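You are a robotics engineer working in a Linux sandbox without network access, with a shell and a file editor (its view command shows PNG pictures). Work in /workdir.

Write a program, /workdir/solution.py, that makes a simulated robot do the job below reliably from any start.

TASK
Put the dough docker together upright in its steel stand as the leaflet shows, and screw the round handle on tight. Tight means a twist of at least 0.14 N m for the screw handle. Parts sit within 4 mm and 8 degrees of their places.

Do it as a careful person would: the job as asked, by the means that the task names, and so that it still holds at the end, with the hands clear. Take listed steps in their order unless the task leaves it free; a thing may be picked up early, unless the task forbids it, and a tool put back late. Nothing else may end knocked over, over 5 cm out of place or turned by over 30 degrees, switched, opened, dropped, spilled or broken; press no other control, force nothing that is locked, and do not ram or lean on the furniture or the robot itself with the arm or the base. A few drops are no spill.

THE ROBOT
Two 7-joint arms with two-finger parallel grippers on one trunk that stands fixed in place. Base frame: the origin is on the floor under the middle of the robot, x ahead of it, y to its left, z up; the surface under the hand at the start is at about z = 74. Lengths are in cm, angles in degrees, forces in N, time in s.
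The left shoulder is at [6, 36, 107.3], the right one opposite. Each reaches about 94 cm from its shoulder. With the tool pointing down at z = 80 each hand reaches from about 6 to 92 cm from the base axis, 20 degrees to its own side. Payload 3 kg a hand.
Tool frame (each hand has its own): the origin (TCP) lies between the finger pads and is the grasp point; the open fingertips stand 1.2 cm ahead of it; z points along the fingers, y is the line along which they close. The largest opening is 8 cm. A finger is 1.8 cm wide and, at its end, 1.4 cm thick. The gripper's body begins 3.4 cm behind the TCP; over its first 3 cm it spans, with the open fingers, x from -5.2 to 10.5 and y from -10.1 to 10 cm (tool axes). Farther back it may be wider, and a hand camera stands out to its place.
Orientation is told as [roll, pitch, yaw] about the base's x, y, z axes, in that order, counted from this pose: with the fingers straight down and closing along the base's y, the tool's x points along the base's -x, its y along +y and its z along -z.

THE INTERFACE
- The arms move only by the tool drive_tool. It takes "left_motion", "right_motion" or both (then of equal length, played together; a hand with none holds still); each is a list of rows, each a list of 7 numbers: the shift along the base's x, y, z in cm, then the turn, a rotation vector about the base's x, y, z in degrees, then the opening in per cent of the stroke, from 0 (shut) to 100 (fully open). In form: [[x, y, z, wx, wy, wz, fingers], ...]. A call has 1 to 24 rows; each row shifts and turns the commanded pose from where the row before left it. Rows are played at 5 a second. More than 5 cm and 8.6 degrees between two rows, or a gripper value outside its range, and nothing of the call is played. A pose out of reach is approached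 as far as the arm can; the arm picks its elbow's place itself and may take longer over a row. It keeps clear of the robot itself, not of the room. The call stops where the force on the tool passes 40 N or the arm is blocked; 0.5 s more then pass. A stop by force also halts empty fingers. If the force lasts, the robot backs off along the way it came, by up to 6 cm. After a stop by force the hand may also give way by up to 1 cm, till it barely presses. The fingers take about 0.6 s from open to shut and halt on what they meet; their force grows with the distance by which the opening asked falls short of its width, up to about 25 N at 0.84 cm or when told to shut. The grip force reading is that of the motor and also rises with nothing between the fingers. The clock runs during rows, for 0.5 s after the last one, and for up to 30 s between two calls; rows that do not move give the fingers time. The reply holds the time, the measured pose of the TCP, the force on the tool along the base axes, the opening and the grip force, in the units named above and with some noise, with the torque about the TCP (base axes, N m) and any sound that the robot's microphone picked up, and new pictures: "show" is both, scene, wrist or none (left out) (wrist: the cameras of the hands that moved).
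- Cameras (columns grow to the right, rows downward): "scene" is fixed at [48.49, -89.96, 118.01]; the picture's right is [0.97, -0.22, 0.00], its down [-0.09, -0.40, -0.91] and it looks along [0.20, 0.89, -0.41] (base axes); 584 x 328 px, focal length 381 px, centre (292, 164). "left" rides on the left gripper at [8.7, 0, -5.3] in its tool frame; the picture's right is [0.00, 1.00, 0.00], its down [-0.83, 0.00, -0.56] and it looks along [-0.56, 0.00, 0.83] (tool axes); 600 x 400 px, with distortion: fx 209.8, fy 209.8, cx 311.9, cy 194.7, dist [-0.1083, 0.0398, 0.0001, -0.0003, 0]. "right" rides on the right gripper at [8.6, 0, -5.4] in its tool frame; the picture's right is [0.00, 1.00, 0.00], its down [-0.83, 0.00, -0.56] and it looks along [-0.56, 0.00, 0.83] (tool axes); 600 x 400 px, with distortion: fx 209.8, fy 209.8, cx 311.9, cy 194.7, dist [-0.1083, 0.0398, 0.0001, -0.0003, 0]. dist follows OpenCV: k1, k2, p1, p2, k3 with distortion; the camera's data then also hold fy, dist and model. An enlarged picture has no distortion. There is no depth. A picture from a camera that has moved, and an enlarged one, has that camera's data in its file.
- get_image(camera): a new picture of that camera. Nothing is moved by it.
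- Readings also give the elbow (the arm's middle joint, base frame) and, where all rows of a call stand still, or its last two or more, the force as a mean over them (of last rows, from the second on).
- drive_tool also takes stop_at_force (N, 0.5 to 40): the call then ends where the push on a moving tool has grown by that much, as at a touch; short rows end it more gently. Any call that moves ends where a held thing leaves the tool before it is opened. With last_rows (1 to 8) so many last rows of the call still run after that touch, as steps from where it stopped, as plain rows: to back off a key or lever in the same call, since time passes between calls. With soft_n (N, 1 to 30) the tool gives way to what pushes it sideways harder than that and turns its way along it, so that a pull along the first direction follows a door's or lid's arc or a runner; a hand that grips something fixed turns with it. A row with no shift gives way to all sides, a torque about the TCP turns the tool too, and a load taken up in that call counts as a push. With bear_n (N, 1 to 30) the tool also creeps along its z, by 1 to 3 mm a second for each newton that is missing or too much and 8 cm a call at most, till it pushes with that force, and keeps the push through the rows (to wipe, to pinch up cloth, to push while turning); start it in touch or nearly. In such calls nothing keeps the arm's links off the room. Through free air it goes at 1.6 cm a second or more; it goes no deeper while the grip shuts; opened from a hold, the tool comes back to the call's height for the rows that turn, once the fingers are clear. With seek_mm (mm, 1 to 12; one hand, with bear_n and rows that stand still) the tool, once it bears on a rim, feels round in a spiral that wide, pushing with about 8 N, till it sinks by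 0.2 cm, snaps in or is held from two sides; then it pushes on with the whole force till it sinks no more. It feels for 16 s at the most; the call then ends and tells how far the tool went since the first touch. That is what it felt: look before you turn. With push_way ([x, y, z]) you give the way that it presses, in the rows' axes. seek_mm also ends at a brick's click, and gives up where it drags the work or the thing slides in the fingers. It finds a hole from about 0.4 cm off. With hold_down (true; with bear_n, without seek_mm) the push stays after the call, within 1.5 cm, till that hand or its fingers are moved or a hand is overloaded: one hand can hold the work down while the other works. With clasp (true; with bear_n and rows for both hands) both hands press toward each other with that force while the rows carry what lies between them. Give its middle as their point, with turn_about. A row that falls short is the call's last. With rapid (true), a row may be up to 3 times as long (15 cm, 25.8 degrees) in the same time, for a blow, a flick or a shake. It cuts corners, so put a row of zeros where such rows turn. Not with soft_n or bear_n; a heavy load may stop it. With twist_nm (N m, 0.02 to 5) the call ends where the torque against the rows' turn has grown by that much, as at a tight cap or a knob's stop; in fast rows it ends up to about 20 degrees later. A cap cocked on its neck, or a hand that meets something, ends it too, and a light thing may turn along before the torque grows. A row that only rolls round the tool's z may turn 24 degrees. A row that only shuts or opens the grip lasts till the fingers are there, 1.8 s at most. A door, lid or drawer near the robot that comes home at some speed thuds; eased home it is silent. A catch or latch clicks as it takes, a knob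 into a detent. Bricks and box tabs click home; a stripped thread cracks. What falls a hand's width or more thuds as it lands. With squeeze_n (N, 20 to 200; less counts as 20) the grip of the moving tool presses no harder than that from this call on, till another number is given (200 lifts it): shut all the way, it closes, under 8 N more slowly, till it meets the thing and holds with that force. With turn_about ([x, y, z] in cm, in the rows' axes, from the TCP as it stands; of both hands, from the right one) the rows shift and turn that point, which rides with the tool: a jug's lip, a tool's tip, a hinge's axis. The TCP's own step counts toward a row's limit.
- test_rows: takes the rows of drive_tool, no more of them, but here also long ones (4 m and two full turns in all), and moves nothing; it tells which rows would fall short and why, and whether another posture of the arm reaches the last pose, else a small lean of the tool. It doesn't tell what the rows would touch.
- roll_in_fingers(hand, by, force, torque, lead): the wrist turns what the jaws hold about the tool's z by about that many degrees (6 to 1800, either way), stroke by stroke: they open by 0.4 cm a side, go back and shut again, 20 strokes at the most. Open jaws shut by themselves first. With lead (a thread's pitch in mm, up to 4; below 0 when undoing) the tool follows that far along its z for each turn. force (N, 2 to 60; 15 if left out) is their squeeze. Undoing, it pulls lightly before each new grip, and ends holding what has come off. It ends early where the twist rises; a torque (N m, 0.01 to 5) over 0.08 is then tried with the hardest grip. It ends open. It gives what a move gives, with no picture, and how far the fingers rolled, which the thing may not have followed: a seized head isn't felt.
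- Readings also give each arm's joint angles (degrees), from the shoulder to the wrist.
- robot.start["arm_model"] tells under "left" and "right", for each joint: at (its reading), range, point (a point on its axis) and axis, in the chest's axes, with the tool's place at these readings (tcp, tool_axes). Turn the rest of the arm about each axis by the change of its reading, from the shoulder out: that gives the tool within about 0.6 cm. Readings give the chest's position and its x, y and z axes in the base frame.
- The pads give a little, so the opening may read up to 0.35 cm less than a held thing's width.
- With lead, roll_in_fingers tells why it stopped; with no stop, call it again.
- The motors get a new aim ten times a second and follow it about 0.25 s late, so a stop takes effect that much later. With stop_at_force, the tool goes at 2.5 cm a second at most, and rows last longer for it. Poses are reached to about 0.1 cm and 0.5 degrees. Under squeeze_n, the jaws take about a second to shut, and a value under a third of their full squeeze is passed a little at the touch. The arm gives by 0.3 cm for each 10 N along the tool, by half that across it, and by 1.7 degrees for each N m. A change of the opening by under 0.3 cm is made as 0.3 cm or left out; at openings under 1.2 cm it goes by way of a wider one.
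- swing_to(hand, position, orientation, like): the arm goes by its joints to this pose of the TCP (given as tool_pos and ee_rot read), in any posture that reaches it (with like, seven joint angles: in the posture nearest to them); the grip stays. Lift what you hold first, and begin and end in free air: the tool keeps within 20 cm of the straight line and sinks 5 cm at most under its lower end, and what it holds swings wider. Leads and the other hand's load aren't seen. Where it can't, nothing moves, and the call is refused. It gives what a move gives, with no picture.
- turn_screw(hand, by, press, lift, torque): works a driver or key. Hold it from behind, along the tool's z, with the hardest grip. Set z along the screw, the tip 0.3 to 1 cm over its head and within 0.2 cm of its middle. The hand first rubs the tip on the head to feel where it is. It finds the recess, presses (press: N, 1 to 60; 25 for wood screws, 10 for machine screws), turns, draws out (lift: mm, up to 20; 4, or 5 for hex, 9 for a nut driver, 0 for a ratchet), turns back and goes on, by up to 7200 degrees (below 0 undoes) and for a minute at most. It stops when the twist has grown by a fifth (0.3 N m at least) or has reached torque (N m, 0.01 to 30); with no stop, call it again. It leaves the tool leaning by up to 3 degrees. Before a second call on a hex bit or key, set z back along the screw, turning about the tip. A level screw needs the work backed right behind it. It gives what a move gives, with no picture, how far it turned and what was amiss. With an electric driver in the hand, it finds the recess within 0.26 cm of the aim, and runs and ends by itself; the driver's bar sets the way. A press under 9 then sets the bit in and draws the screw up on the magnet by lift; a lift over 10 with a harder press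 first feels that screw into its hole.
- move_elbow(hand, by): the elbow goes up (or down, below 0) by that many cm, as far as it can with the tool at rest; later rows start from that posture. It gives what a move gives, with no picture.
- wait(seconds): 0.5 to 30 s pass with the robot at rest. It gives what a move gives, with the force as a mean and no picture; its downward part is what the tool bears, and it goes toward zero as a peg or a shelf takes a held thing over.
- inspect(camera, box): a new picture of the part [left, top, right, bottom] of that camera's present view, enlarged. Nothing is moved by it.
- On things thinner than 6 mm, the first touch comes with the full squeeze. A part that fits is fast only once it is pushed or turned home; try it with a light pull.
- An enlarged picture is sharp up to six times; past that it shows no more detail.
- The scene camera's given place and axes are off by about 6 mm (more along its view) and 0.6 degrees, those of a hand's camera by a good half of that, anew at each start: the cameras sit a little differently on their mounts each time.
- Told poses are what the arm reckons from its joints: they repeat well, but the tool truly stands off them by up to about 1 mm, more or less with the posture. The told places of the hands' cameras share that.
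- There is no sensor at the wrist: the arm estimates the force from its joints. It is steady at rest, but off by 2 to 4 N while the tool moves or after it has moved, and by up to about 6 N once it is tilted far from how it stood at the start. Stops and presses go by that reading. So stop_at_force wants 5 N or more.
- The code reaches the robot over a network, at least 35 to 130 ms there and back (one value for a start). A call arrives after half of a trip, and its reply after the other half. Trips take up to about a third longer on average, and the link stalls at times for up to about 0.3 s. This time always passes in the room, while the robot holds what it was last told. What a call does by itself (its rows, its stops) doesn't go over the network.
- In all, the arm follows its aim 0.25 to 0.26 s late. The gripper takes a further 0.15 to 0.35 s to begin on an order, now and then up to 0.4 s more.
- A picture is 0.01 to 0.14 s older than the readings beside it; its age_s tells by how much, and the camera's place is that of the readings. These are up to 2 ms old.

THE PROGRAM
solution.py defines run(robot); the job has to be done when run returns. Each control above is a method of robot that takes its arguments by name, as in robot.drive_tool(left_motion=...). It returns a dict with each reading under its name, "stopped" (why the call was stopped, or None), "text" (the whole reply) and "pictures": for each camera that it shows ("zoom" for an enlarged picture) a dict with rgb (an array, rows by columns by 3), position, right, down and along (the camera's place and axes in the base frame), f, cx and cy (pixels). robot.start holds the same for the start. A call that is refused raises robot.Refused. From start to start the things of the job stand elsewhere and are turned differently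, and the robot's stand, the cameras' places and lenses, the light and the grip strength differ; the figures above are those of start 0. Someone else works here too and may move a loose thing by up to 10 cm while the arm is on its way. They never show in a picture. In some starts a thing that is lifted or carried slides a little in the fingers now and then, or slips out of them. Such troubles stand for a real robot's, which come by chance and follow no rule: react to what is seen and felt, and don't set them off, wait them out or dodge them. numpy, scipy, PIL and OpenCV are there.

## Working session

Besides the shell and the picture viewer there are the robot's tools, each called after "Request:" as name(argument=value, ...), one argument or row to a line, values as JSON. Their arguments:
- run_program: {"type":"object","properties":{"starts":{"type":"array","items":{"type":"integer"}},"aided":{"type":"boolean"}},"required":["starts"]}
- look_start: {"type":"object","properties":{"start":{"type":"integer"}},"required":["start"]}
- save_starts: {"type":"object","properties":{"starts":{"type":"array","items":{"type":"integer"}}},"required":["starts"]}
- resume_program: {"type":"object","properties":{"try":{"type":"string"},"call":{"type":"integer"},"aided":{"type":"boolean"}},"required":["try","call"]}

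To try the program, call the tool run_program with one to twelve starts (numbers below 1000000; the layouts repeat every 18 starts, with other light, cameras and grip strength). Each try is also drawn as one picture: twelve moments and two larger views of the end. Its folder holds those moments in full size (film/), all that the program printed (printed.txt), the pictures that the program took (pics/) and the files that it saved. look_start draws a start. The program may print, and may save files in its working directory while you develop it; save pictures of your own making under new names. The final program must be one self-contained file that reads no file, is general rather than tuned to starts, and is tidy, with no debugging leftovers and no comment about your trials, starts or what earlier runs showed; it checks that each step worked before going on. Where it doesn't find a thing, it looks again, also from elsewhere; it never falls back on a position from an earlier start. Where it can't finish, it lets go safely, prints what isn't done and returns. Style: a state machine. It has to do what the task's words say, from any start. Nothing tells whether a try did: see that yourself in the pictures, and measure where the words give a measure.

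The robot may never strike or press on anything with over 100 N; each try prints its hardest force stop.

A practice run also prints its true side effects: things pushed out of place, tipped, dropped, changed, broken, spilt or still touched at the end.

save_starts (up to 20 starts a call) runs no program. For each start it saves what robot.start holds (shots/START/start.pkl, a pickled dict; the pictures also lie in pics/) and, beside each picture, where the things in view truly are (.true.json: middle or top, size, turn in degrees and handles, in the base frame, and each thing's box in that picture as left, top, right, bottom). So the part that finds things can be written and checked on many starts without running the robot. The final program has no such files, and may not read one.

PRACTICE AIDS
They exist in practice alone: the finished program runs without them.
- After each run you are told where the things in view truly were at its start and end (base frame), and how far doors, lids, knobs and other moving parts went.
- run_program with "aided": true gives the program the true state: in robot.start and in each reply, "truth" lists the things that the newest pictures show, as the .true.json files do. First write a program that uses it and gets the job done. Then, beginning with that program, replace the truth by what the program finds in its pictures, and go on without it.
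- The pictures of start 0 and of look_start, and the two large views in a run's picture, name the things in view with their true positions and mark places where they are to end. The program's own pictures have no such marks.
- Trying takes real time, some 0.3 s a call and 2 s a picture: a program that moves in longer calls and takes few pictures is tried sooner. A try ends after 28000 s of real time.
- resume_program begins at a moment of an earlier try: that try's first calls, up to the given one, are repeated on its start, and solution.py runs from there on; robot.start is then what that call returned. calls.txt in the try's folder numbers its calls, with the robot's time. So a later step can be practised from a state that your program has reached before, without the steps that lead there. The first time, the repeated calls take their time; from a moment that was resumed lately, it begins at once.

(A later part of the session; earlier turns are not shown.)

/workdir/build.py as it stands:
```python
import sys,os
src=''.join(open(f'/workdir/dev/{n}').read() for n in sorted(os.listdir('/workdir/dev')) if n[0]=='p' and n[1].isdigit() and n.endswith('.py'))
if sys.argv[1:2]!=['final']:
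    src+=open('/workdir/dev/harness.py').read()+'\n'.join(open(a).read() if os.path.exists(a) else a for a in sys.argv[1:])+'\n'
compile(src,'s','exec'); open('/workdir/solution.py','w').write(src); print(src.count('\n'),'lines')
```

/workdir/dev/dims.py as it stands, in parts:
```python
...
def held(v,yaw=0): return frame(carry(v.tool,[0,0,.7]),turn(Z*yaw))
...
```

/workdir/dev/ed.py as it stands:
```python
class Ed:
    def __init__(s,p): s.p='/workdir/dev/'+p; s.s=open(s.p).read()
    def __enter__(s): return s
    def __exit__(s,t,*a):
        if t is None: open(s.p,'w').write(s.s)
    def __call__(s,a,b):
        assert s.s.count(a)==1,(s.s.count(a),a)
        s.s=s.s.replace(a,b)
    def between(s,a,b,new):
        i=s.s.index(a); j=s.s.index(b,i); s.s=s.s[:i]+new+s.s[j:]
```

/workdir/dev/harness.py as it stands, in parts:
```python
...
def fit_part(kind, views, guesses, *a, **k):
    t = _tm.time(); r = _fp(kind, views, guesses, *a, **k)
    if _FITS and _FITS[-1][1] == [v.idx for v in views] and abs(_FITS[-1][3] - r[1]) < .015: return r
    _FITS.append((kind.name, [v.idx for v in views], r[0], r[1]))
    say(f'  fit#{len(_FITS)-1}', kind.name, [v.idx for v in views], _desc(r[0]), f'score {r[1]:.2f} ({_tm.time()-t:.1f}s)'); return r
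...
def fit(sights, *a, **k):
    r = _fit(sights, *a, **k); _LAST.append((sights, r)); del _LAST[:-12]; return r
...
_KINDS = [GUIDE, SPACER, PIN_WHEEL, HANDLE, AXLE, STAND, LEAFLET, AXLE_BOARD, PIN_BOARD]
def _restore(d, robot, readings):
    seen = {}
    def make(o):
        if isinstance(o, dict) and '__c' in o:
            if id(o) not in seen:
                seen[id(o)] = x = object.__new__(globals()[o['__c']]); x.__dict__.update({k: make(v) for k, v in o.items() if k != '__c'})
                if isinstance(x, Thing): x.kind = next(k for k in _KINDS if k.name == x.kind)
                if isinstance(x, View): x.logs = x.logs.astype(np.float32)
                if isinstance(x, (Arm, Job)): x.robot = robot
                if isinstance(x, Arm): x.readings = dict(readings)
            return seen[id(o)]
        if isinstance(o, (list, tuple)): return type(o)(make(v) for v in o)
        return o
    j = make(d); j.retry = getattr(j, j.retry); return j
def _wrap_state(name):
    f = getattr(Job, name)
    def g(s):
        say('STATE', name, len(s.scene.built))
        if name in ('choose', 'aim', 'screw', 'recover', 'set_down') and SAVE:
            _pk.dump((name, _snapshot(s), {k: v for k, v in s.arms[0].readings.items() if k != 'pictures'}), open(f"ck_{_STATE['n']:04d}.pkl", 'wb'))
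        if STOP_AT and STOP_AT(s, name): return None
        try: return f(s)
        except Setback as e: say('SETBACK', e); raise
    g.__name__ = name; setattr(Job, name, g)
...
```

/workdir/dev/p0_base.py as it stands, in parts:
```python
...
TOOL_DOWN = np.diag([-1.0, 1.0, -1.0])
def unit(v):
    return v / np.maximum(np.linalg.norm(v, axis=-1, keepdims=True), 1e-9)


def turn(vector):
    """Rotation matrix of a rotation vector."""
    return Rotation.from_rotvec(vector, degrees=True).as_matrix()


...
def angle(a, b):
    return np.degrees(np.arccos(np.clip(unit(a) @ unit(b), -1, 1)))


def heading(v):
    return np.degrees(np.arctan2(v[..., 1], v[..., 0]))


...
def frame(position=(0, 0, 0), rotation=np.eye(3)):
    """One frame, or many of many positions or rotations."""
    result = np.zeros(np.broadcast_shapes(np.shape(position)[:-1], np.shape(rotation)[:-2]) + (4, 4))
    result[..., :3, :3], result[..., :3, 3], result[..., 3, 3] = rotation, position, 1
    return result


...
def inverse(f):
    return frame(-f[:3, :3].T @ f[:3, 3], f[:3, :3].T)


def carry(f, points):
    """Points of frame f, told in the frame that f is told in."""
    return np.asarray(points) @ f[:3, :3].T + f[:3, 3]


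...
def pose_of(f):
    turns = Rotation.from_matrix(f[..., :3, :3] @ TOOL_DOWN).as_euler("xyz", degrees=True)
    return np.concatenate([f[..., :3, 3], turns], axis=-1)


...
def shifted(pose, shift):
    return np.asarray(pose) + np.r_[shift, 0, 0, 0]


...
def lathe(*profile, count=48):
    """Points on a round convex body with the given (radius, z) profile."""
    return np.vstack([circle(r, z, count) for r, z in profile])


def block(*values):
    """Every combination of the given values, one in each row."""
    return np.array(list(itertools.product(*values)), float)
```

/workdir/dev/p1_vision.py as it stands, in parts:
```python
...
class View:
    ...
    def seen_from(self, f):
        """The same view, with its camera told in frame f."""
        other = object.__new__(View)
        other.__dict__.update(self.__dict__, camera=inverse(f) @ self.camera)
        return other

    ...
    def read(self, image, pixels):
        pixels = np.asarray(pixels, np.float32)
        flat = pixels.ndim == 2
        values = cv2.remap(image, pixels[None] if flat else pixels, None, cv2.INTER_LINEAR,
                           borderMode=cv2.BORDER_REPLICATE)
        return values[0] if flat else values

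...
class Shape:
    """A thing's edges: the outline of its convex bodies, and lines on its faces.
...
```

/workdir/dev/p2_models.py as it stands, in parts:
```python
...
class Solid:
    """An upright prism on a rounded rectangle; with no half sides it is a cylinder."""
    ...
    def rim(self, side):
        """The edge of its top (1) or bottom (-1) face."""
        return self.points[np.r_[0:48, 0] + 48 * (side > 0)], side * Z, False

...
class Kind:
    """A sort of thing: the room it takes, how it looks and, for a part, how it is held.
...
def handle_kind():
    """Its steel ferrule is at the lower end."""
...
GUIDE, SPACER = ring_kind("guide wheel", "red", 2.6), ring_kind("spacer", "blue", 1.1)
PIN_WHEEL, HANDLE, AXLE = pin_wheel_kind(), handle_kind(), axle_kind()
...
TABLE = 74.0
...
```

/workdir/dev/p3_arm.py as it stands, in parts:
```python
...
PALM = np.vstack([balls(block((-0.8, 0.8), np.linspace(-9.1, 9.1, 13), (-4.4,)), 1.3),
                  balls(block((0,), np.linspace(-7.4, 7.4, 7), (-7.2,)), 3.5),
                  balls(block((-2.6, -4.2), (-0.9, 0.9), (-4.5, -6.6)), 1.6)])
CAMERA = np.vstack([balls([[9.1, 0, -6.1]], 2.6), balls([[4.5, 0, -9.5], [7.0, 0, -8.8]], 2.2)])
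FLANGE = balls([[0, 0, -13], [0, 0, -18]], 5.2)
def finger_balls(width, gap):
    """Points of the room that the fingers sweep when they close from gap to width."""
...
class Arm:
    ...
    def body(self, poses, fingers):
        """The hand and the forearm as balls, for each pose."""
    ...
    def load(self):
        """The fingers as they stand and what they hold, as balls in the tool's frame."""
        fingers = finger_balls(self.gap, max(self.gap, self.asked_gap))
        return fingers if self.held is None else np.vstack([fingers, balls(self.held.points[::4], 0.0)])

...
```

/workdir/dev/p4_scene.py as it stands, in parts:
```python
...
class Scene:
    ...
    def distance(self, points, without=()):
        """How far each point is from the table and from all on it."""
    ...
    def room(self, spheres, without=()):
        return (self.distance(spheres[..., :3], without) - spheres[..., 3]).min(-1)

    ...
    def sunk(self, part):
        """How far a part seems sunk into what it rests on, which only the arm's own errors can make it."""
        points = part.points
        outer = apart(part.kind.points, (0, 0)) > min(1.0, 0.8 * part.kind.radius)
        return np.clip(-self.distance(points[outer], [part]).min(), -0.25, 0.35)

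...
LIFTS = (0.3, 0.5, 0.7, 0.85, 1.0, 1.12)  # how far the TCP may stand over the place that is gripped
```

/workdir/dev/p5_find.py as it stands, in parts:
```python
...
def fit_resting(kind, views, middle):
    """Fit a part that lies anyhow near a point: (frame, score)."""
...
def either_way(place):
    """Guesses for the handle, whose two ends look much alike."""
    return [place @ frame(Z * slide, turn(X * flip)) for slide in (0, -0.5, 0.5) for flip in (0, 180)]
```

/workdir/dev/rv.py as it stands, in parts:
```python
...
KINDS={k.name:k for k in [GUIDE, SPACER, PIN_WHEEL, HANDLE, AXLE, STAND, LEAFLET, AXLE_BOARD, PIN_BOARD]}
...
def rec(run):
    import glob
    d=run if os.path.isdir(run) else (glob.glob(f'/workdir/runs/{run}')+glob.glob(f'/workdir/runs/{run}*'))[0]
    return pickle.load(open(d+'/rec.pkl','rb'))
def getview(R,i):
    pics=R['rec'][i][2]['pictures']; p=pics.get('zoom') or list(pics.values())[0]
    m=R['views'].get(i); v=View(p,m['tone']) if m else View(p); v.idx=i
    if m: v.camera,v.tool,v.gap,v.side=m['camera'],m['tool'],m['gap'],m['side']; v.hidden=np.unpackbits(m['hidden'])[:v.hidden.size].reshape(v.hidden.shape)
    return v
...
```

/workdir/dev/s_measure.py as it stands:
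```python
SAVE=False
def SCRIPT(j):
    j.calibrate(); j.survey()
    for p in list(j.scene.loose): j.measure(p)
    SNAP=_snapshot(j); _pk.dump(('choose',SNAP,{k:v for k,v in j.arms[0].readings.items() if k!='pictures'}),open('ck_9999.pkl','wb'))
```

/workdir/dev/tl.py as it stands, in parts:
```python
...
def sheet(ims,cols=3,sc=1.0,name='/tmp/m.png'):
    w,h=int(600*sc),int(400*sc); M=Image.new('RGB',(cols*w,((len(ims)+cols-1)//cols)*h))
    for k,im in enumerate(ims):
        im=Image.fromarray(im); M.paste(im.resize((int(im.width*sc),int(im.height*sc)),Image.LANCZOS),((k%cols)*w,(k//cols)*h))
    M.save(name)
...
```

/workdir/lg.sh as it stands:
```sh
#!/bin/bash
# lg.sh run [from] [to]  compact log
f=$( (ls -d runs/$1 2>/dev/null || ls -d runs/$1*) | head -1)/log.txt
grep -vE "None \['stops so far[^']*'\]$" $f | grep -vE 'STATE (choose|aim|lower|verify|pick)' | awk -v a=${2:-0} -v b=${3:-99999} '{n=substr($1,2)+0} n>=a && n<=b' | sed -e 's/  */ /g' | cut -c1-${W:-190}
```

```bash
cd /workdir && python3 - <<'E'
import pickle
R=pickle.load(open('runs/012_start1/rec.pkl','rb'))
for i in (92,93,94,95,96):
    n,k,r=R['rec'][i]
    if n=='drive_tool': print(i,n,{a:(b if 'motion' not in a else len(b)) for a,b in k.items()},r['left_tool_pos'],r['left_force'],r['left_finger_gap'],r['left_grip_force'],r['stopped'],r['time'])
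print([l for l in R['rec'][96][2]['text'].split('\n') if not l.startswith(('left','right','chest'))])
for i in (93,100,117,122):
    t=R['rec'][i][2].get('truth')
    if t: print(i,[(x['centre'],x['yaw'],x['tilt']) for x in t if x['name'] in('pin wheel','pin wheel board')])
E
./lg.sh 012_start1 85 97
```

```text
92 drive_tool {'left_motion': 8} [64.22, 23.69, 80.78] [-0.4, -0.1, 1.0] 7.18 0.1 None 100.9
94 drive_tool {'left_motion': 1} [64.15, 23.78, 78.85] [-0.3, 0.3, 0.6] 7.18 0.1 None 101.9
95 drive_tool {'left_motion': 1, 'stop_at_force': 10} [64.14, 23.78, 76.49] [-0.9, -0.8, 3.5] 7.16 0.1 None 103.5
96 drive_tool {'left_motion': 1} [64.12, 23.79, 76.48] [-1.3, -0.1, 0.3] 6.48 0.2 stopped in row 1 (left hand): the force on the tool passed its limit at 40 N (the readings are from after the stop); the commanded pose is now the measured one 104.5
['time: 104.5', 'stops so far: 1, the hardest at 40 N', 'stopped in row 1 (left hand): the force on the tool passed its limit at 40 N (the readings are from after the stop); the commanded pose is now the measured one']
93 [([58.8, 10.9, 75.9], -139.0, 0), ([48.3, 26.1, 74.7], 23.0, 0), ([68.3, 10.7, 75.9], 136.0, 0), ([64.1, 23.8, 75.9], 146.0, 0), ([62.7, 19.8, 75.0], -90.0, 0)]
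100 [([58.8, 10.9, 75.9], -139.0, 0), ([48.3, 26.1, 74.7], 23.0, 0), ([68.3, 10.6, 75.9], 136.0, 0), ([64.2, 23.7, 75.9], 150.0, 0), ([62.7, 19.8, 75.0], -90.0, 0)]
117 [([58.8, 10.9, 75.9], -139.0, 0), ([48.3, 26.1, 74.7], 23.0, 0), ([68.3, 10.6, 75.9], 136.0, 0), ([64.2, 23.7, 75.9], 150.0, 0), ([62.7, 19.8, 75.0], -90.0, 0)]
122 [([58.8, 10.9, 75.9], -139.0, 0), ([48.3, 26.1, 74.7], 23.0, 0), ([68.3, 10.6, 75.9], 136.0, 0), ([64.2, 23.7, 75.9], 150.0, 0), ([62.7, 19.8, 75.0], -90.0, 0)]
[85 t89] drive_tool right {} pos [64.57, -3.48, 92.84] [-0.4, 10.0, 30.9] F [-0.8, -0.3, -0.1] T [0.35, -0.18, 0.02] gap 6.99 | None ['heard: thud']
[87 t91] fit#10 guide wheel [86] [64.61 -3.58 83.04] axis [-0.02 -0.01 1. ] tilt 1.3 yaw 0.5 score 0.79 (0.0s)
[92 t97] fit#11 pin wheel [89, 91] [64.12 23.73 76.16] axis [-0.01 0. 1. ] tilt 0.6 yaw -3.6 score 0.76 (0.5s)
[92 t97] plan pin wheel left [ 64.12 23.73 76.56 0.06 -0.62 -18.64] held [ 0. -0. 0.3] tau 0 gap 7.2 sunk 0.10 (0.3s)
[94 t101] fit#12 pin wheel [89, 91, 93] [64.09 23.83 76.06] axis [-0.01 0. 1. ] tilt 0.5 yaw -3.6 score 0.75 (0.1s)
[97 t104] drive_tool left {} pos [64.12, 23.79, 76.48] [0.0, -0.5, -18.3] F [-1.3, -0.1, 0.3] T [-0.17, -0.12, -0.02] gap 6.48 | stopped in row 1 (left hand): the force on the tool passed it
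[97 t104] SETBACK the fingers closed to 6.5 cm on the pin wheel
[97 t104] STATE recover 2
```

```bash
cd /workdir && python3 - <<'E'
import pickle
R=pickle.load(open('runs/012_start1/rec.pkl','rb'))
for i in (376,404,408,414,416,418,420,427,431,436,438,440,462):
    t=R['rec'][i][2].get('truth')
    if t: print(i,[(x['centre'],x['yaw'],x['tilt']) for x in t if x['name'] in('screw handle',)], R['rec'][i-1][2].get('right_tool_pos'), R['rec'][i-1][2].get('right_ee_rot'))
for i in (447,453,455,457,459):
    print(i,[l for l in R['rec'][i][2]['text'].split('\n') if not l.startswith(('left','right','chest'))])
E
python3 dev/rv.py 012_start1 3 0.7 f63 l64 l72 l74 l81 l80 f83
```

```text
376 [([75.9, -47.9, 77.5], 75.0, 0)] [72.39, -35.13, 98.94] [-0.1, 0.0, -9.3]
404 [([75.9, -47.9, 77.5], 75.0, 0)] [66.27, -54.04, 98.85] [0.0, -0.3, -10.3]
408 [([75.9, -47.9, 77.5], 75.0, 0)] [76.02, -47.91, 83.8] [-0.6, -1.2, -4.0]
414 [([71.8, -9.5, 101.3], 104.0, 1)] [76.06, -48.0, 84.15] [-0.3, -1.2, 1.4]
416 [([61.6, 2.5, 101.4], 104.0, 1)] None None
418 [([61.6, 2.5, 101.4], 104.0, 1)] None None
420 [([75.9, -47.6, 80.2], -1.0, 8)] [75.82, -47.46, 82.4] [-0.3, -9.7, -74.6]
427 [([76.0, -48.1, 77.5], -1.0, 0)] [72.37, -35.12, 98.95] [0.1, 0.1, -9.5]
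431 [([76.0, -48.1, 77.5], -1.0, 0)] [76.2, -48.14, 83.83] [0.0, -0.2, -8.8]
436 [([71.8, -9.6, 101.2], 36.0, 1)] [76.25, -48.12, 83.99] [0.0, -0.3, -6.9]
438 [([61.6, 2.4, 101.3], 36.0, 1)] None None
440 [([61.6, 2.4, 101.2], 36.0, 1)] None None
462 [([64.5, -3.5, 96.8], 38.0, 0)] [69.16, -6.89, 104.21] [-0.2, -0.2, 29.1]
447 ['time: 593.8', 'the right tool went since the first touch: [0.07, -0.33, -0.55]', 'stops so far: 1, the hardest at 40 N']
453 ['time: 663.7', 'stops so far: 1, the hardest at 40 N', 'fingers rolled: 900.0', 'strokes: 6']
455 ['time: 728.2', 'stops so far: 1, the hardest at 40 N', 'fingers rolled: 900.0', 'strokes: 6']
457 ['time: 765.7', 'stops so far: 1, the hardest at 40 N', 'fingers rolled: 277.0', 'strokes: 4', 'stopped: the twist at the wrist rose to the torque asked for']
459 ['time: 780.3', 'stops so far: 1, the hardest at 40 N', 'fingers rolled: 9.0', 'strokes: 2', 'stopped: the twist at the wrist rose to the torque asked for']
```

View /tmp/m.png

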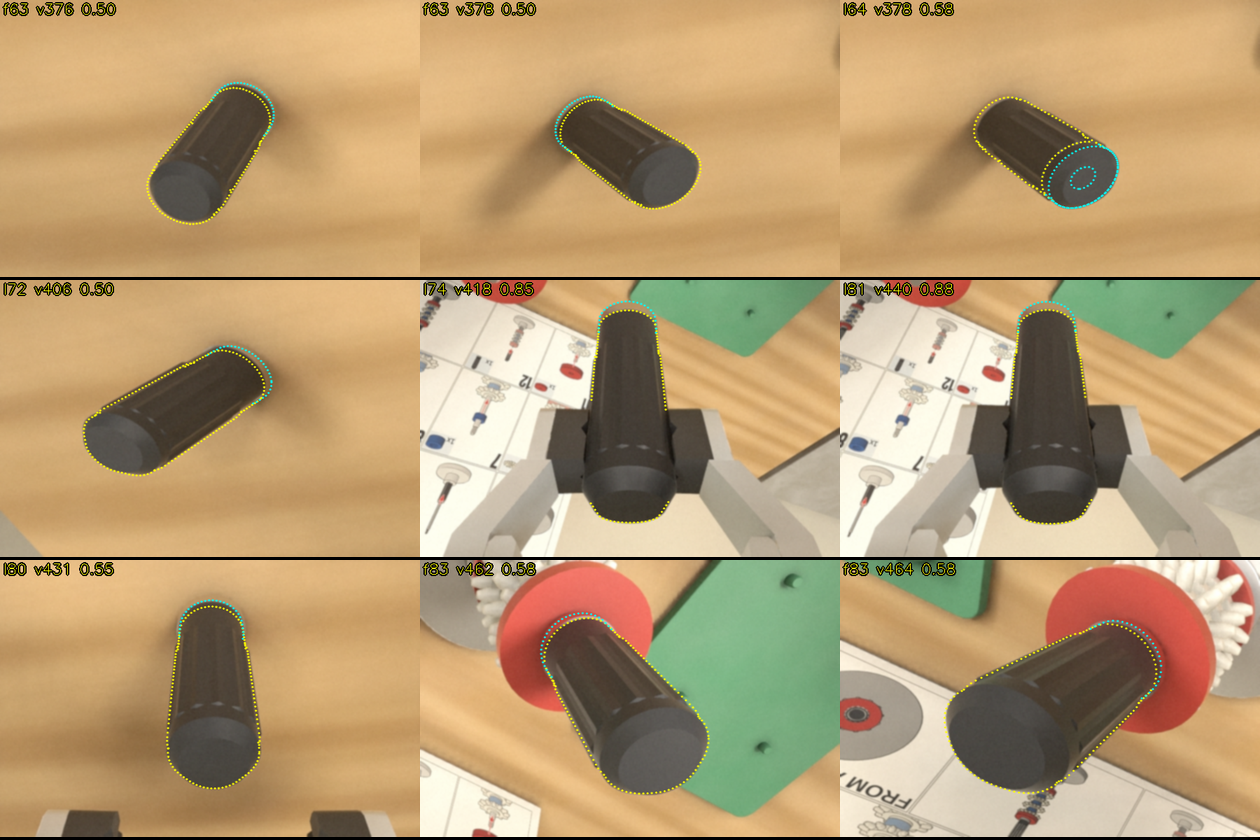

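```bash
cd /workdir && python3 - <<'E'
exec(open('/workdir/dev/rv.py').read())
R=rec('012_start1')
ims=[]
for i in (342,349,369,440):
    p=R['rec'][i][2]['pictures']['zoom']; im=(np.clip(p['rgb']/255.,0,1)**0.6*255).astype(np.uint8); print(i,im.shape,p['f']); ims.append(im)
sheet(ims,2,1.15)
E
```

```text
342 (396, 600, 3) 548.3
349 (396, 600, 3) 468.4
369 (396, 600, 3) 723.8
440 (396, 600, 3) 449.3
```

View /tmp/m.png

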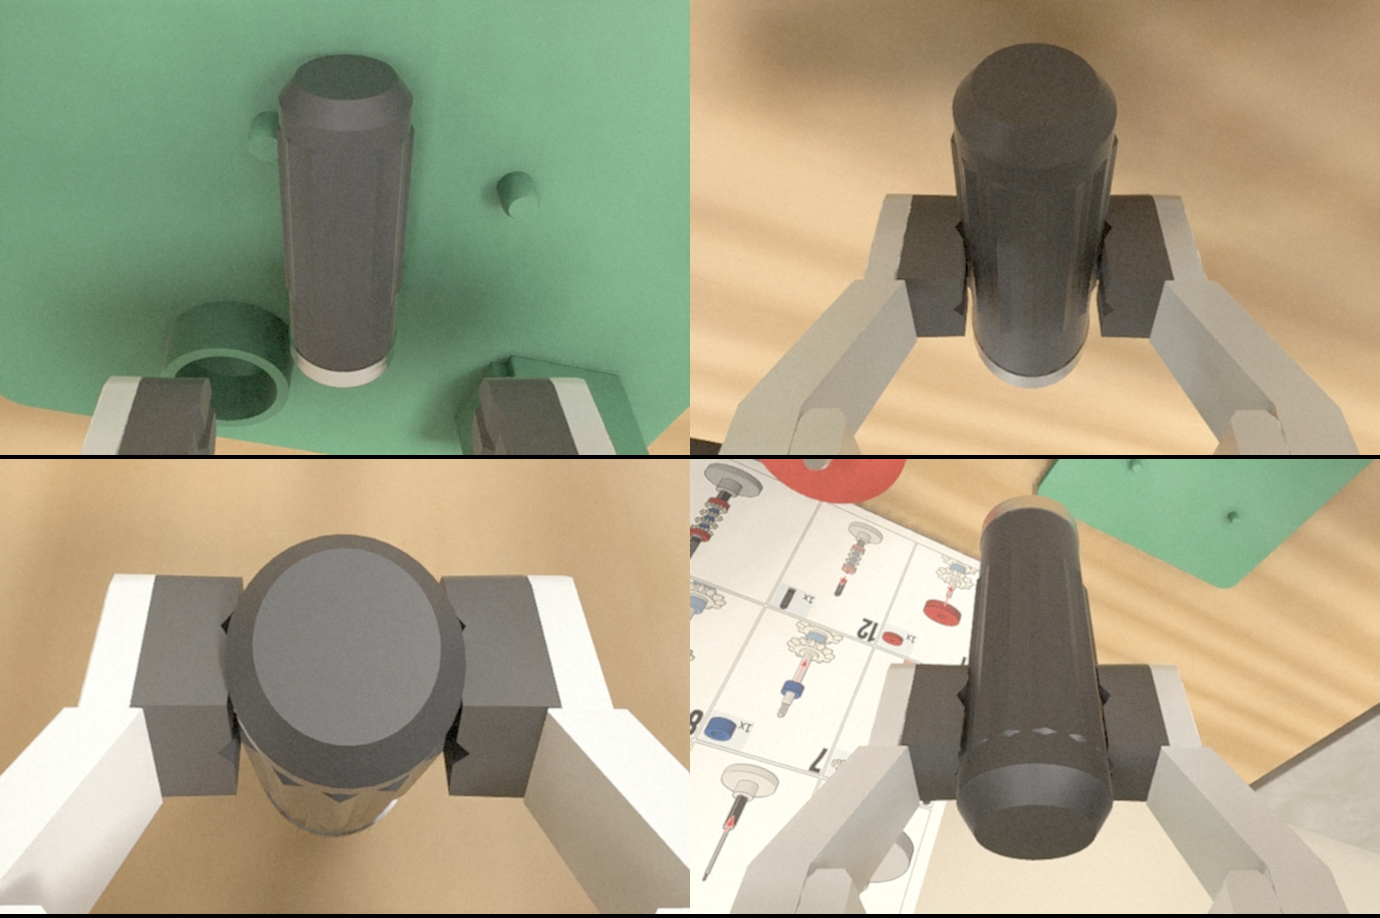

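```bash
cd /workdir && cat > dev/t4.py <<'E'
exec(open('/workdir/dev/rv.py').read().split("if __name__")[0])
sets=[]
for run in ('012_start1','010_start4','012_start12'):
    R=rec(run); done=set()
    for n,f in list(enumerate(R['fits']))[::-1]:
        if f[0]!='handle' or f[3]<.45 or tuple(f[1]) in done: continue
        vs=[getview(R,i) for i in f[1]]; P=f[2]
        T=[t for i in f[1][::-1] for t in R['rec'][i][2].get('truth',[]) if t['name']=='screw handle']
        if not T: continue
        T=T[0]
        if T['tilt']<3:
            if P[2,2]<0: continue
            P=frame(P[:3,3]); sp=[.2,.2,.2,.4,.4,.01]
        else: sp=[.2,.2,.2,1,1,1]
        done.add(tuple(f[1])); sets.append((run,n,vs,P,sp,T,len(f)>4))
def make(q,lines=True):
    r,zc,rt,rf,zs,rfl,z0,z1=q
    ferrule, flutes, bore = Solid(rf, -3.5, zs), Solid(rfl, z0, z1), Solid(0.42, -3.5, -2.0)
    grip, seam = lathe((r, zs), (r, zc), (rt, 3.5)), Solid(r,-3.5,zs).rim(1)[0]
    L=[ferrule.rim(-1), bore.rim(-1), (seam[::-1], unit(seam[::-1] * [1, 1, 0]), True)]
    if lines: L.append(Solid(rt,3,3.5).rim(1))
    return Shape("black", [grip, flutes.points], L, plain=[ferrule.points])
if __name__=='__main__':
    q=np.array([1.18,3.05,.8,1.18,-3,1.235,-1.5,2.6]); steps=[.03,.1,.06,.04,.08,.03,.3,.2]
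    P=[fit([(v,make(q)) for v in s[2]],s[3],s[4],search=.3,slack=.1 if s[6] else 1)[0] for s in sets]
    def each(q): 
        sh=make(q); return [fit([(v,sh) for v in s[2]],frame(p[:3,3],s[3][:3,:3]),s[4],reaches=(8,5,4,3),slack=.1 if s[6] else 1) for s,p in zip(sets,P)]
    cost=lambda q: np.mean([r[1] for r in each(q)])
    best=cost(q); print(len(sets),best)
    for r in range(3):
        for i in range(len(q)):
            for sg in(1,-1):
                while True:
                    t=q.copy(); t[i]+=sg*steps[i]/2**r; c=cost(t)
                    if c>best+5e-4: best,q=c,t
                    else: break
        P=[r[0] for r in each(q)]; print(q,best,flush=True)
    for s,(p,sc) in zip(sets,each(q)): print(s[0],s[1],s[6],p[:3,3]-s[5]['centre'],f'{angle(p[:3,2],Z):.1f} {s[5]["tilt"]} {sc:.2f}')
E
time python3 dev/t4.py
```

```text
25 0.576211108697749
[ 1.21   2.95   0.86   1.22  -3.     1.205 -1.2    3.   ] 0.6892059146534933
[ 1.21  2.95  0.89  1.24 -3.    1.22 -1.05  3.  ] 0.7146619951803556
[ 1.218  3.     0.89   1.24  -3.     1.22  -1.05   3.   ] 0.7270105293883974
012_start1 83 False [ 0.031 -0.093 -0.05 ] 0.2 0 0.64
012_start1 81 True [ 0.083 -0.088 -0.072] 0.7 1 0.88
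012_start1 80 False [ 0.134 -0.052 -0.121] 0.3 0 0.70
012_start1 79 False [ 0.165 -0.085 -0.088] 0.4 0 0.69
012_start1 76 True [ 0.179 -0.508 -0.222] 0.8 8 0.66
012_start1 74 True [ 0.081 -0.044 -0.14 ] 0.7 1 0.84
012_start1 73 False [ 0.108 -0.138 -0.099] 0.1 0 0.67
012_start1 72 False [ 0.134 -0.162 -0.065] 0.3 0 0.67
012_start1 63 False [ 0.157 -0.153 -0.086] 0.4 0 0.67
012_start1 62 True [ 0.014 -0.089  0.003] 0.9 1 0.77
012_start1 61 False [ 0.204  0.042 -0.053] 90.0 90 0.69
012_start1 60 False [ 0.24   0.047 -0.066] 89.7 90 0.71
012_start1 58 True [-0.038 -0.109 -0.165] 89.7 88 0.71
012_start1 57 False [ 0.098 -0.105  0.026] 90.8 90 0.71
012_start1 56 False [ 0.19  -0.101  0.084] 90.9 90 0.72
010_start4 13 True [-0.082 -0.003 -0.013] 0.3 0 0.85
010_start4 12 False [-0.091 -0.03  -0.004] 0.0 0 0.74
010_start4 11 False [-0.103 -0.081 -0.022] 0.1 0 0.75
010_start4 8 True [ 0.016 -0.034  0.031] 0.7 1 0.84
010_start4 7 False [ 0.015 -0.005  0.019] 90.3 90 0.68
010_start4 6 False [-0.022 -0.016 -0.042] 90.5 90 0.72
010_start4 5 True [-0.001  0.001 -0.05 ] 89.5 89 0.73
010_start4 4 False [ 0.015 -0.051  0.043] 90.5 90 0.71
010_start4 3 False [ 0.058 -0.009  0.028] 90.5 90 0.72
012_start12 4 False [0.043 0.011 0.006] 90.2 90 0.68
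real	0m11.930s
user	0m11.499s
sys	0m0.624s
```

```bash
cd /workdir && python3 - <<'E'
exec(open('/workdir/dev/ed.py').read())
with Ed('p2_models.py') as e:
    e.between('def handle_kind():','def axle_kind','''def handle_kind():
    """Its steel ferrule is at the lower end."""
    ferrule, bore = Solid(1.24, -3.5, -3.0), Solid(0.42, -3.5, -2.0)
    grip, cap = Solid(1.22, -3.0, 3.0), Solid(0.89, 3.0, 3.5)
    seam = grip.rim(-1)[0][::-1]
    shape = Shape("black", [np.vstack([grip.points, cap.points])],
                  [ferrule.rim(-1), bore.rim(-1), cap.rim(1), (seam, unit(seam * [1, 1, 0]), True)], [ferrule.points])
    return Kind("handle", [ferrule, grip, cap], shape, width=2.4, grips=(1.9, 0.0))


''')
E
cat > dev/t5.py <<'E'
exec(open('/workdir/dev/t4.py').read().split("def make")[0])
for run,n,vs,P,sp,T,inhand in sets:
    if inhand:
        S=[(vs[0].seen_from(vs[0].tool),HANDLE.shape)]; h=inverse(vs[0].tool)@P
        a,sa=fit(S,h,[.1,.03,.1,1,.5,4],slack=.1,search=.15); out=''
        for tilt in (0,-20,20):
            b,sb=fit(S,frame(rotation=turn(Y*tilt))@h,[.6,.05,.6,2,15,15],slack=.1,search=1.2); b,sb=fit(S,b,[.1,.03,.1,1,.5,4],slack=.1)
            out+=f' | {sb:.2f} {angle(a[:3,2],b[:3,2]):.1f}'
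        print(run,n,'inhand',f'{sa:.2f}',out)
    else:
        p,s=fit_resting(HANDLE,vs[:2],P[:3,3]+[.5,.5,-.5])
        g=either_way(p); sp=(1,1,1,4,4,8)
        print(run,n,T['tilt'],f'axis err {angle(p[:3,2],P[:3,2]):.1f} score {s:.2f} flipped {fit_part(HANDLE,vs[:2],g[1::2],sp)[1]:.2f}',p[:3,3]-T['centre'])
E
python3 dev/t5.py
```

```text
012_start1 83 0 axis err 0.4 score 0.66 flipped 0.39 [ 0.039 -0.083 -0.036]
012_start1 81 inhand 0.68  | 0.84 0.5 | 0.39 17.6 | 0.85 0.4
012_start1 80 0 axis err 0.5 score 0.65 flipped 0.30 [ 0.143 -0.094 -0.035]
012_start1 79 0 axis err 0.5 score 0.65 flipped 0.33 [ 0.139 -0.094 -0.032]
012_start1 76 inhand 0.64  | 0.64 2.7 | 0.48 11.3 | 0.59 7.3
012_start1 74 inhand 0.65  | 0.66 0.1 | 0.54 14.7 | 0.81 1.2
012_start1 73 0 axis err 0.5 score 0.63 flipped 0.23 [ 0.115 -0.144 -0.027]
012_start1 72 0 axis err 0.5 score 0.64 flipped 0.26 [ 0.12  -0.147 -0.031]
012_start1 63 0 axis err 0.6 score 0.64 flipped 0.25 [ 0.123 -0.169 -0.026]
012_start1 62 inhand 0.82  | 0.82 0.0 | 0.47 24.4 | 0.27 20.3
012_start1 61 90 axis err 0.6 score 0.67 flipped 0.47 [ 0.235  0.063 -0.112]
012_start1 60 90 axis err 0.1 score 0.66 flipped 0.47 [ 0.234  0.064 -0.115]
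012_start1 58 inhand 0.70  | 0.71 0.5 | 0.36 14.6 | 0.29 19.8
012_start1 57 90 axis err 0.7 score 0.73 flipped 0.43 [ 0.189 -0.116  0.038]
012_start1 56 90 axis err 0.7 score 0.72 flipped 0.42 [ 0.192 -0.118  0.042]
010_start4 13 inhand 0.83  | 0.84 0.0 | 0.54 15.9 | 0.74 2.7
010_start4 12 0 axis err 0.0 score 0.71 flipped 0.35 [-0.113 -0.088 -0.013]
010_start4 11 0 axis err 0.0 score 0.71 flipped 0.34 [-0.114 -0.088 -0.007]
010_start4 8 inhand 0.84  | 0.84 0.0 | 0.45 28.1 | 0.39 19.7
010_start4 7 90 axis err 0.3 score 0.68 flipped 0.50 [-0.014 -0.019 -0.055]
010_start4 6 90 axis err 0.4 score 0.68 flipped 0.50 [-0.021 -0.017 -0.051]
010_start4 5 inhand 0.69  | 0.70 0.1 | 0.55 12.9 | 0.21 20.1
010_start4 4 90 axis err 0.3 score 0.70 flipped 0.46 [ 0.058 -0.021 -0.003]
010_start4 3 90 axis err 0.4 score 0.70 flipped 0.47 [ 0.055 -0.017  0.006]
012_start12 4 90 axis err 0.3 score 0.70 flipped 0.39 [ 0.046  0.037 -0.036]
```

```bash
cd /workdir && cat > dev/ck.py <<'E'
exec(open('/workdir/dev/rv.py').read().split("if __name__")[0])
_KINDS=list(KINDS.values())
_h=open('/workdir/dev/harness.py').read()
exec(_h[_h.index('def _restore'):_h.index('def _wrap_state')].replace("j.retry = getattr(j, j.retry)","j.retry = None; j.scene.__dict__.setdefault('newest',None)"))
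def ck(path):
    name,d,readings=pickle.load(open(path if path[0]=='/' else '/workdir/runs/'+path,'rb')); j=_restore(d,None,readings)
    for a in j.arms: a.readings=dict(readings)
    return j
E
cat > dev/t6.py <<'E'
exec(open('/workdir/dev/ck.py').read())
j=ck('012_start12/ck_0188.pkl'); s=j.scene
for part in s.loose:
    if part.kind is not SPACER: continue
    kind,place=part.kind, frame(Z*s.sunk(part))@part.place
    print(place[:3,3],place[:3,2])
    for arm in s.arms:
        azimuth, tilt, grip, lift = block(kind.azimuths, range(-140, 141, 10), kind.grips, LIFTS).T
        if place[2,2]<.99: azimuth += heading(place[2, :3])
        axes = place[:3, :3] @ turn(np.outer(azimuth, Z)) @ turn(np.outer(tilt, Y)) @ TOOL_DOWN
        upward = unit(Z - axes[:, 2, 1:2] * axes[..., 1])
        tools = frame(carry(place, np.outer(grip, Z)) + lift[:, None] * upward, axes)
        lean, roll = np.degrees(np.arccos(np.clip(-axes[:, 2, 2], -1, 1))), np.degrees(np.arcsin(np.abs(axes[:, 2, 1])))
        on_pad = lift * np.abs((upward * axes[..., 0]).sum(1)) < 0.57
        keep = np.flatnonzero(on_pad & (lean < 58) & (roll < 24))
        options = pose_of(tools[keep]) + np.multiply.outer([-360, 0, 360], [0, 0, 0, 0, 0, 1])[:, None]
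        strain = np.maximum(*[arm.strain(shifted(options, Z * up).reshape(-1, 6)) for up in (0, 5)]).reshape(3, -1)
        ok=np.isfinite(strain.min(0)); poses=options[strain.argmin(0),np.arange(len(keep))][ok]
        print(arm.side,len(keep),ok.sum())
        if not ok.any(): continue
        fb=finger_balls(kind.width,kind.width+.8); body=arm.body(poses,fb)
        D={'table':body[...,2]-TABLE-body[...,3]}
        for k,t in enumerate(s.fixtures+s.loose):
            if t is not part: D[f'{k}{t.kind.name}']=t.distance(body[...,:3])-body[...,3]
        names=list(D); A=np.array([D[n] for n in names]); room=A.min((0,2))
        for i in np.argsort(-room)[:6]:
            a,b=np.unravel_index(A[:,i].argmin(),A[:,i].shape); print('  ',poses[i].round(1),f'room {room[i]:.2f}',names[a],'ball',b-len(fb),'fingers',A[:,i,:len(fb)].min().round(2),'rest',A[:,i,len(fb):].min().round(2),'strain',strain.min(0)[ok][i].round(1))
print(len(PALM),len(CAMERA),len(FLANGE))
E
python3 dev/t6.py; python3 dev/rv.py 012_start12 2 1 f1 f29
```

```text
[85.301 -8.906 75.008] [ 0.997 -0.073  0.022]
left 330 0
right 330 52
   [ 85.3  -9.2  76.1 -16.   20.6 170.4] room -0.89 2axle board ball 37 fingers -0.06 rest -0.89 strain 5.9
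   [ 85.3  -8.9  76.1   0.   21.3 175.8] room -0.99 2axle board ball 37 fingers 0.5 rest -0.99 strain 5.6
   [ 85.3  -8.9  76.1   0.  -21.3  -4.2] room -1.00 14handle ball 41 fingers 0.5 rest -1.0 strain 4.2
   [ 85.3  -9.2  76.  -16.   20.6 170.4] room -1.01 2axle board ball 37 fingers -0.17 rest -1.01 strain 5.9
   [ 85.3  -8.9  76.    0.  -21.3  -4.2] room -1.08 14handle ball 41 fingers 0.43 rest -1.08 strain 4.2
   [ 85.3  -8.9  76.    0.   21.3 175.8] room -1.11 2axle board ball 37 fingers 0.43 rest -1.11 strain 5.6
[79.116  1.18  74.515] [-0.011  0.008  1.   ]
left 1334 266
   [  79.1    1.2   75.6    0.1   20.8 -205. ] room -0.13 4axle ball 50 fingers 0.19 rest -0.13 strain 5.2
   [  79.1    1.2   75.5    0.1   20.8 -205. ] room -0.22 8pin wheel ball 50 fingers 0.07 rest -0.22 strain 5.2
   [  79.1    1.2   75.4    0.1   20.8 -205. ] room -0.33 8pin wheel ball 50 fingers -0.08 rest -0.33 strain 5.2
   [  79.1    1.2   75.6    0.8   30.3 -144.6] room -0.38 2axle board ball 10 fingers 0.11 rest -0.38 strain 3.9
   [  79.1    1.2   75.2    0.1   20.8 -205. ] room -0.44 8pin wheel ball 50 fingers -0.23 rest -0.44 strain 5.3
   [  79.1    1.2   75.5    0.8   30.3 -144.6] room -0.50 2axle board ball 10 fingers -0.01 rest -0.5 strain 4.0
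right 1334 156
   [ 79.1   1.2  75.5   0.1  20.8 155. ] room -0.11 5guide wheel ball 26 fingers 0.07 rest -0.11 strain 5.0
   [ 79.1   1.2  75.6   0.1  20.8 155. ] room -0.12 5guide wheel ball 26 fingers 0.19 rest -0.12 strain 5.0
   [ 79.1   1.2  75.4   0.1  20.8 155. ] room -0.15 8pin wheel ball 46 fingers -0.08 rest -0.15 strain 5.1
   [ 79.1   1.2  75.5   0.8  20.3 215.2] room -0.18 5guide wheel ball 26 fingers 0.04 rest -0.18 strain 6.5
   [ 79.1   1.2  75.6   0.8  20.3 215.2] room -0.20 5guide wheel ball 26 fingers 0.16 rest -0.2 strain 6.5
   [ 79.1   1.2  75.4   0.8  20.3 215.2] room -0.20 0stand ball 13 fingers -0.11 rest -0.2 strain 6.6
41 3 2
```

View /tmp/m.png

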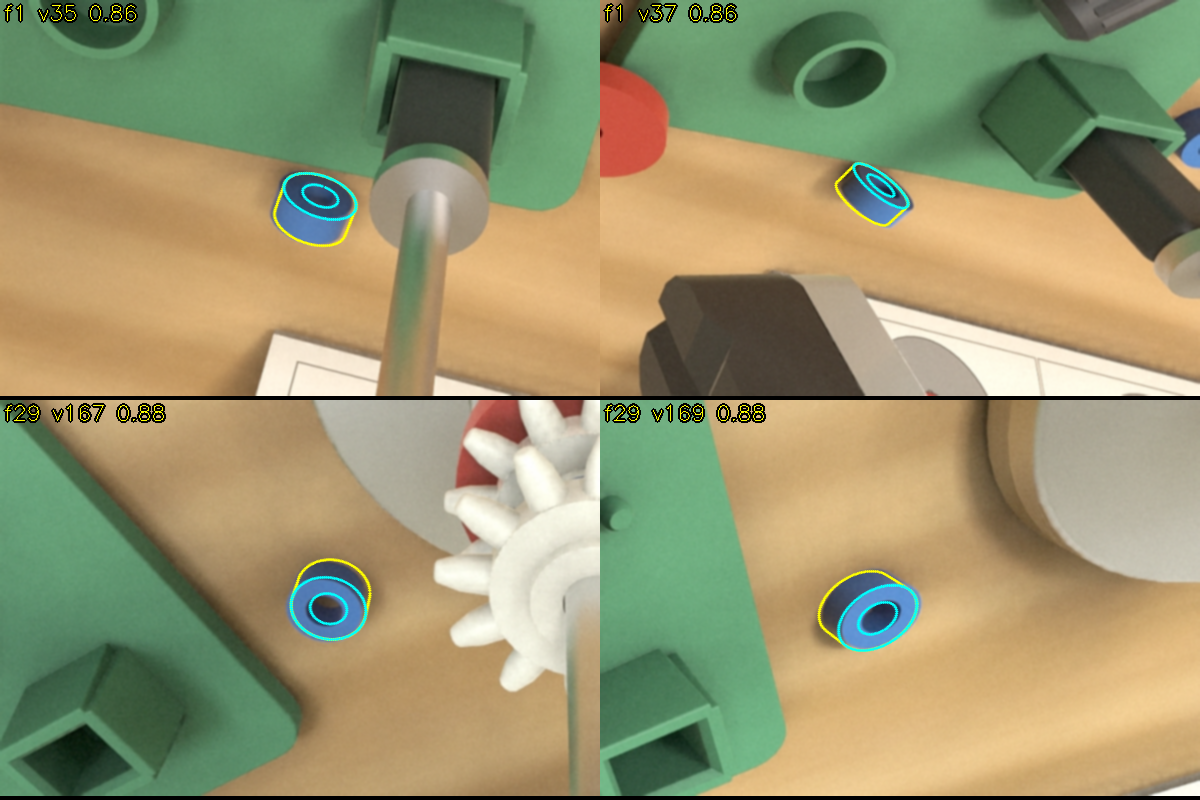

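```bash
cd /workdir && python3 - <<'E'
exec(open('/workdir/dev/ed.py').read())
with Ed('p6_job.py') as e:
    e('''        place, score = fit(sights, held.place, slack, slack=0.1, search=0.15)
''','''        place, score = fit(sights, fit(sights, held.place, 2 * np.array(slack), slack=0.1, search=0.2)[0], slack, slack=0.1)
''')
E
python3 build.py dev/s_measure.py
```

```text
1599 lines
```

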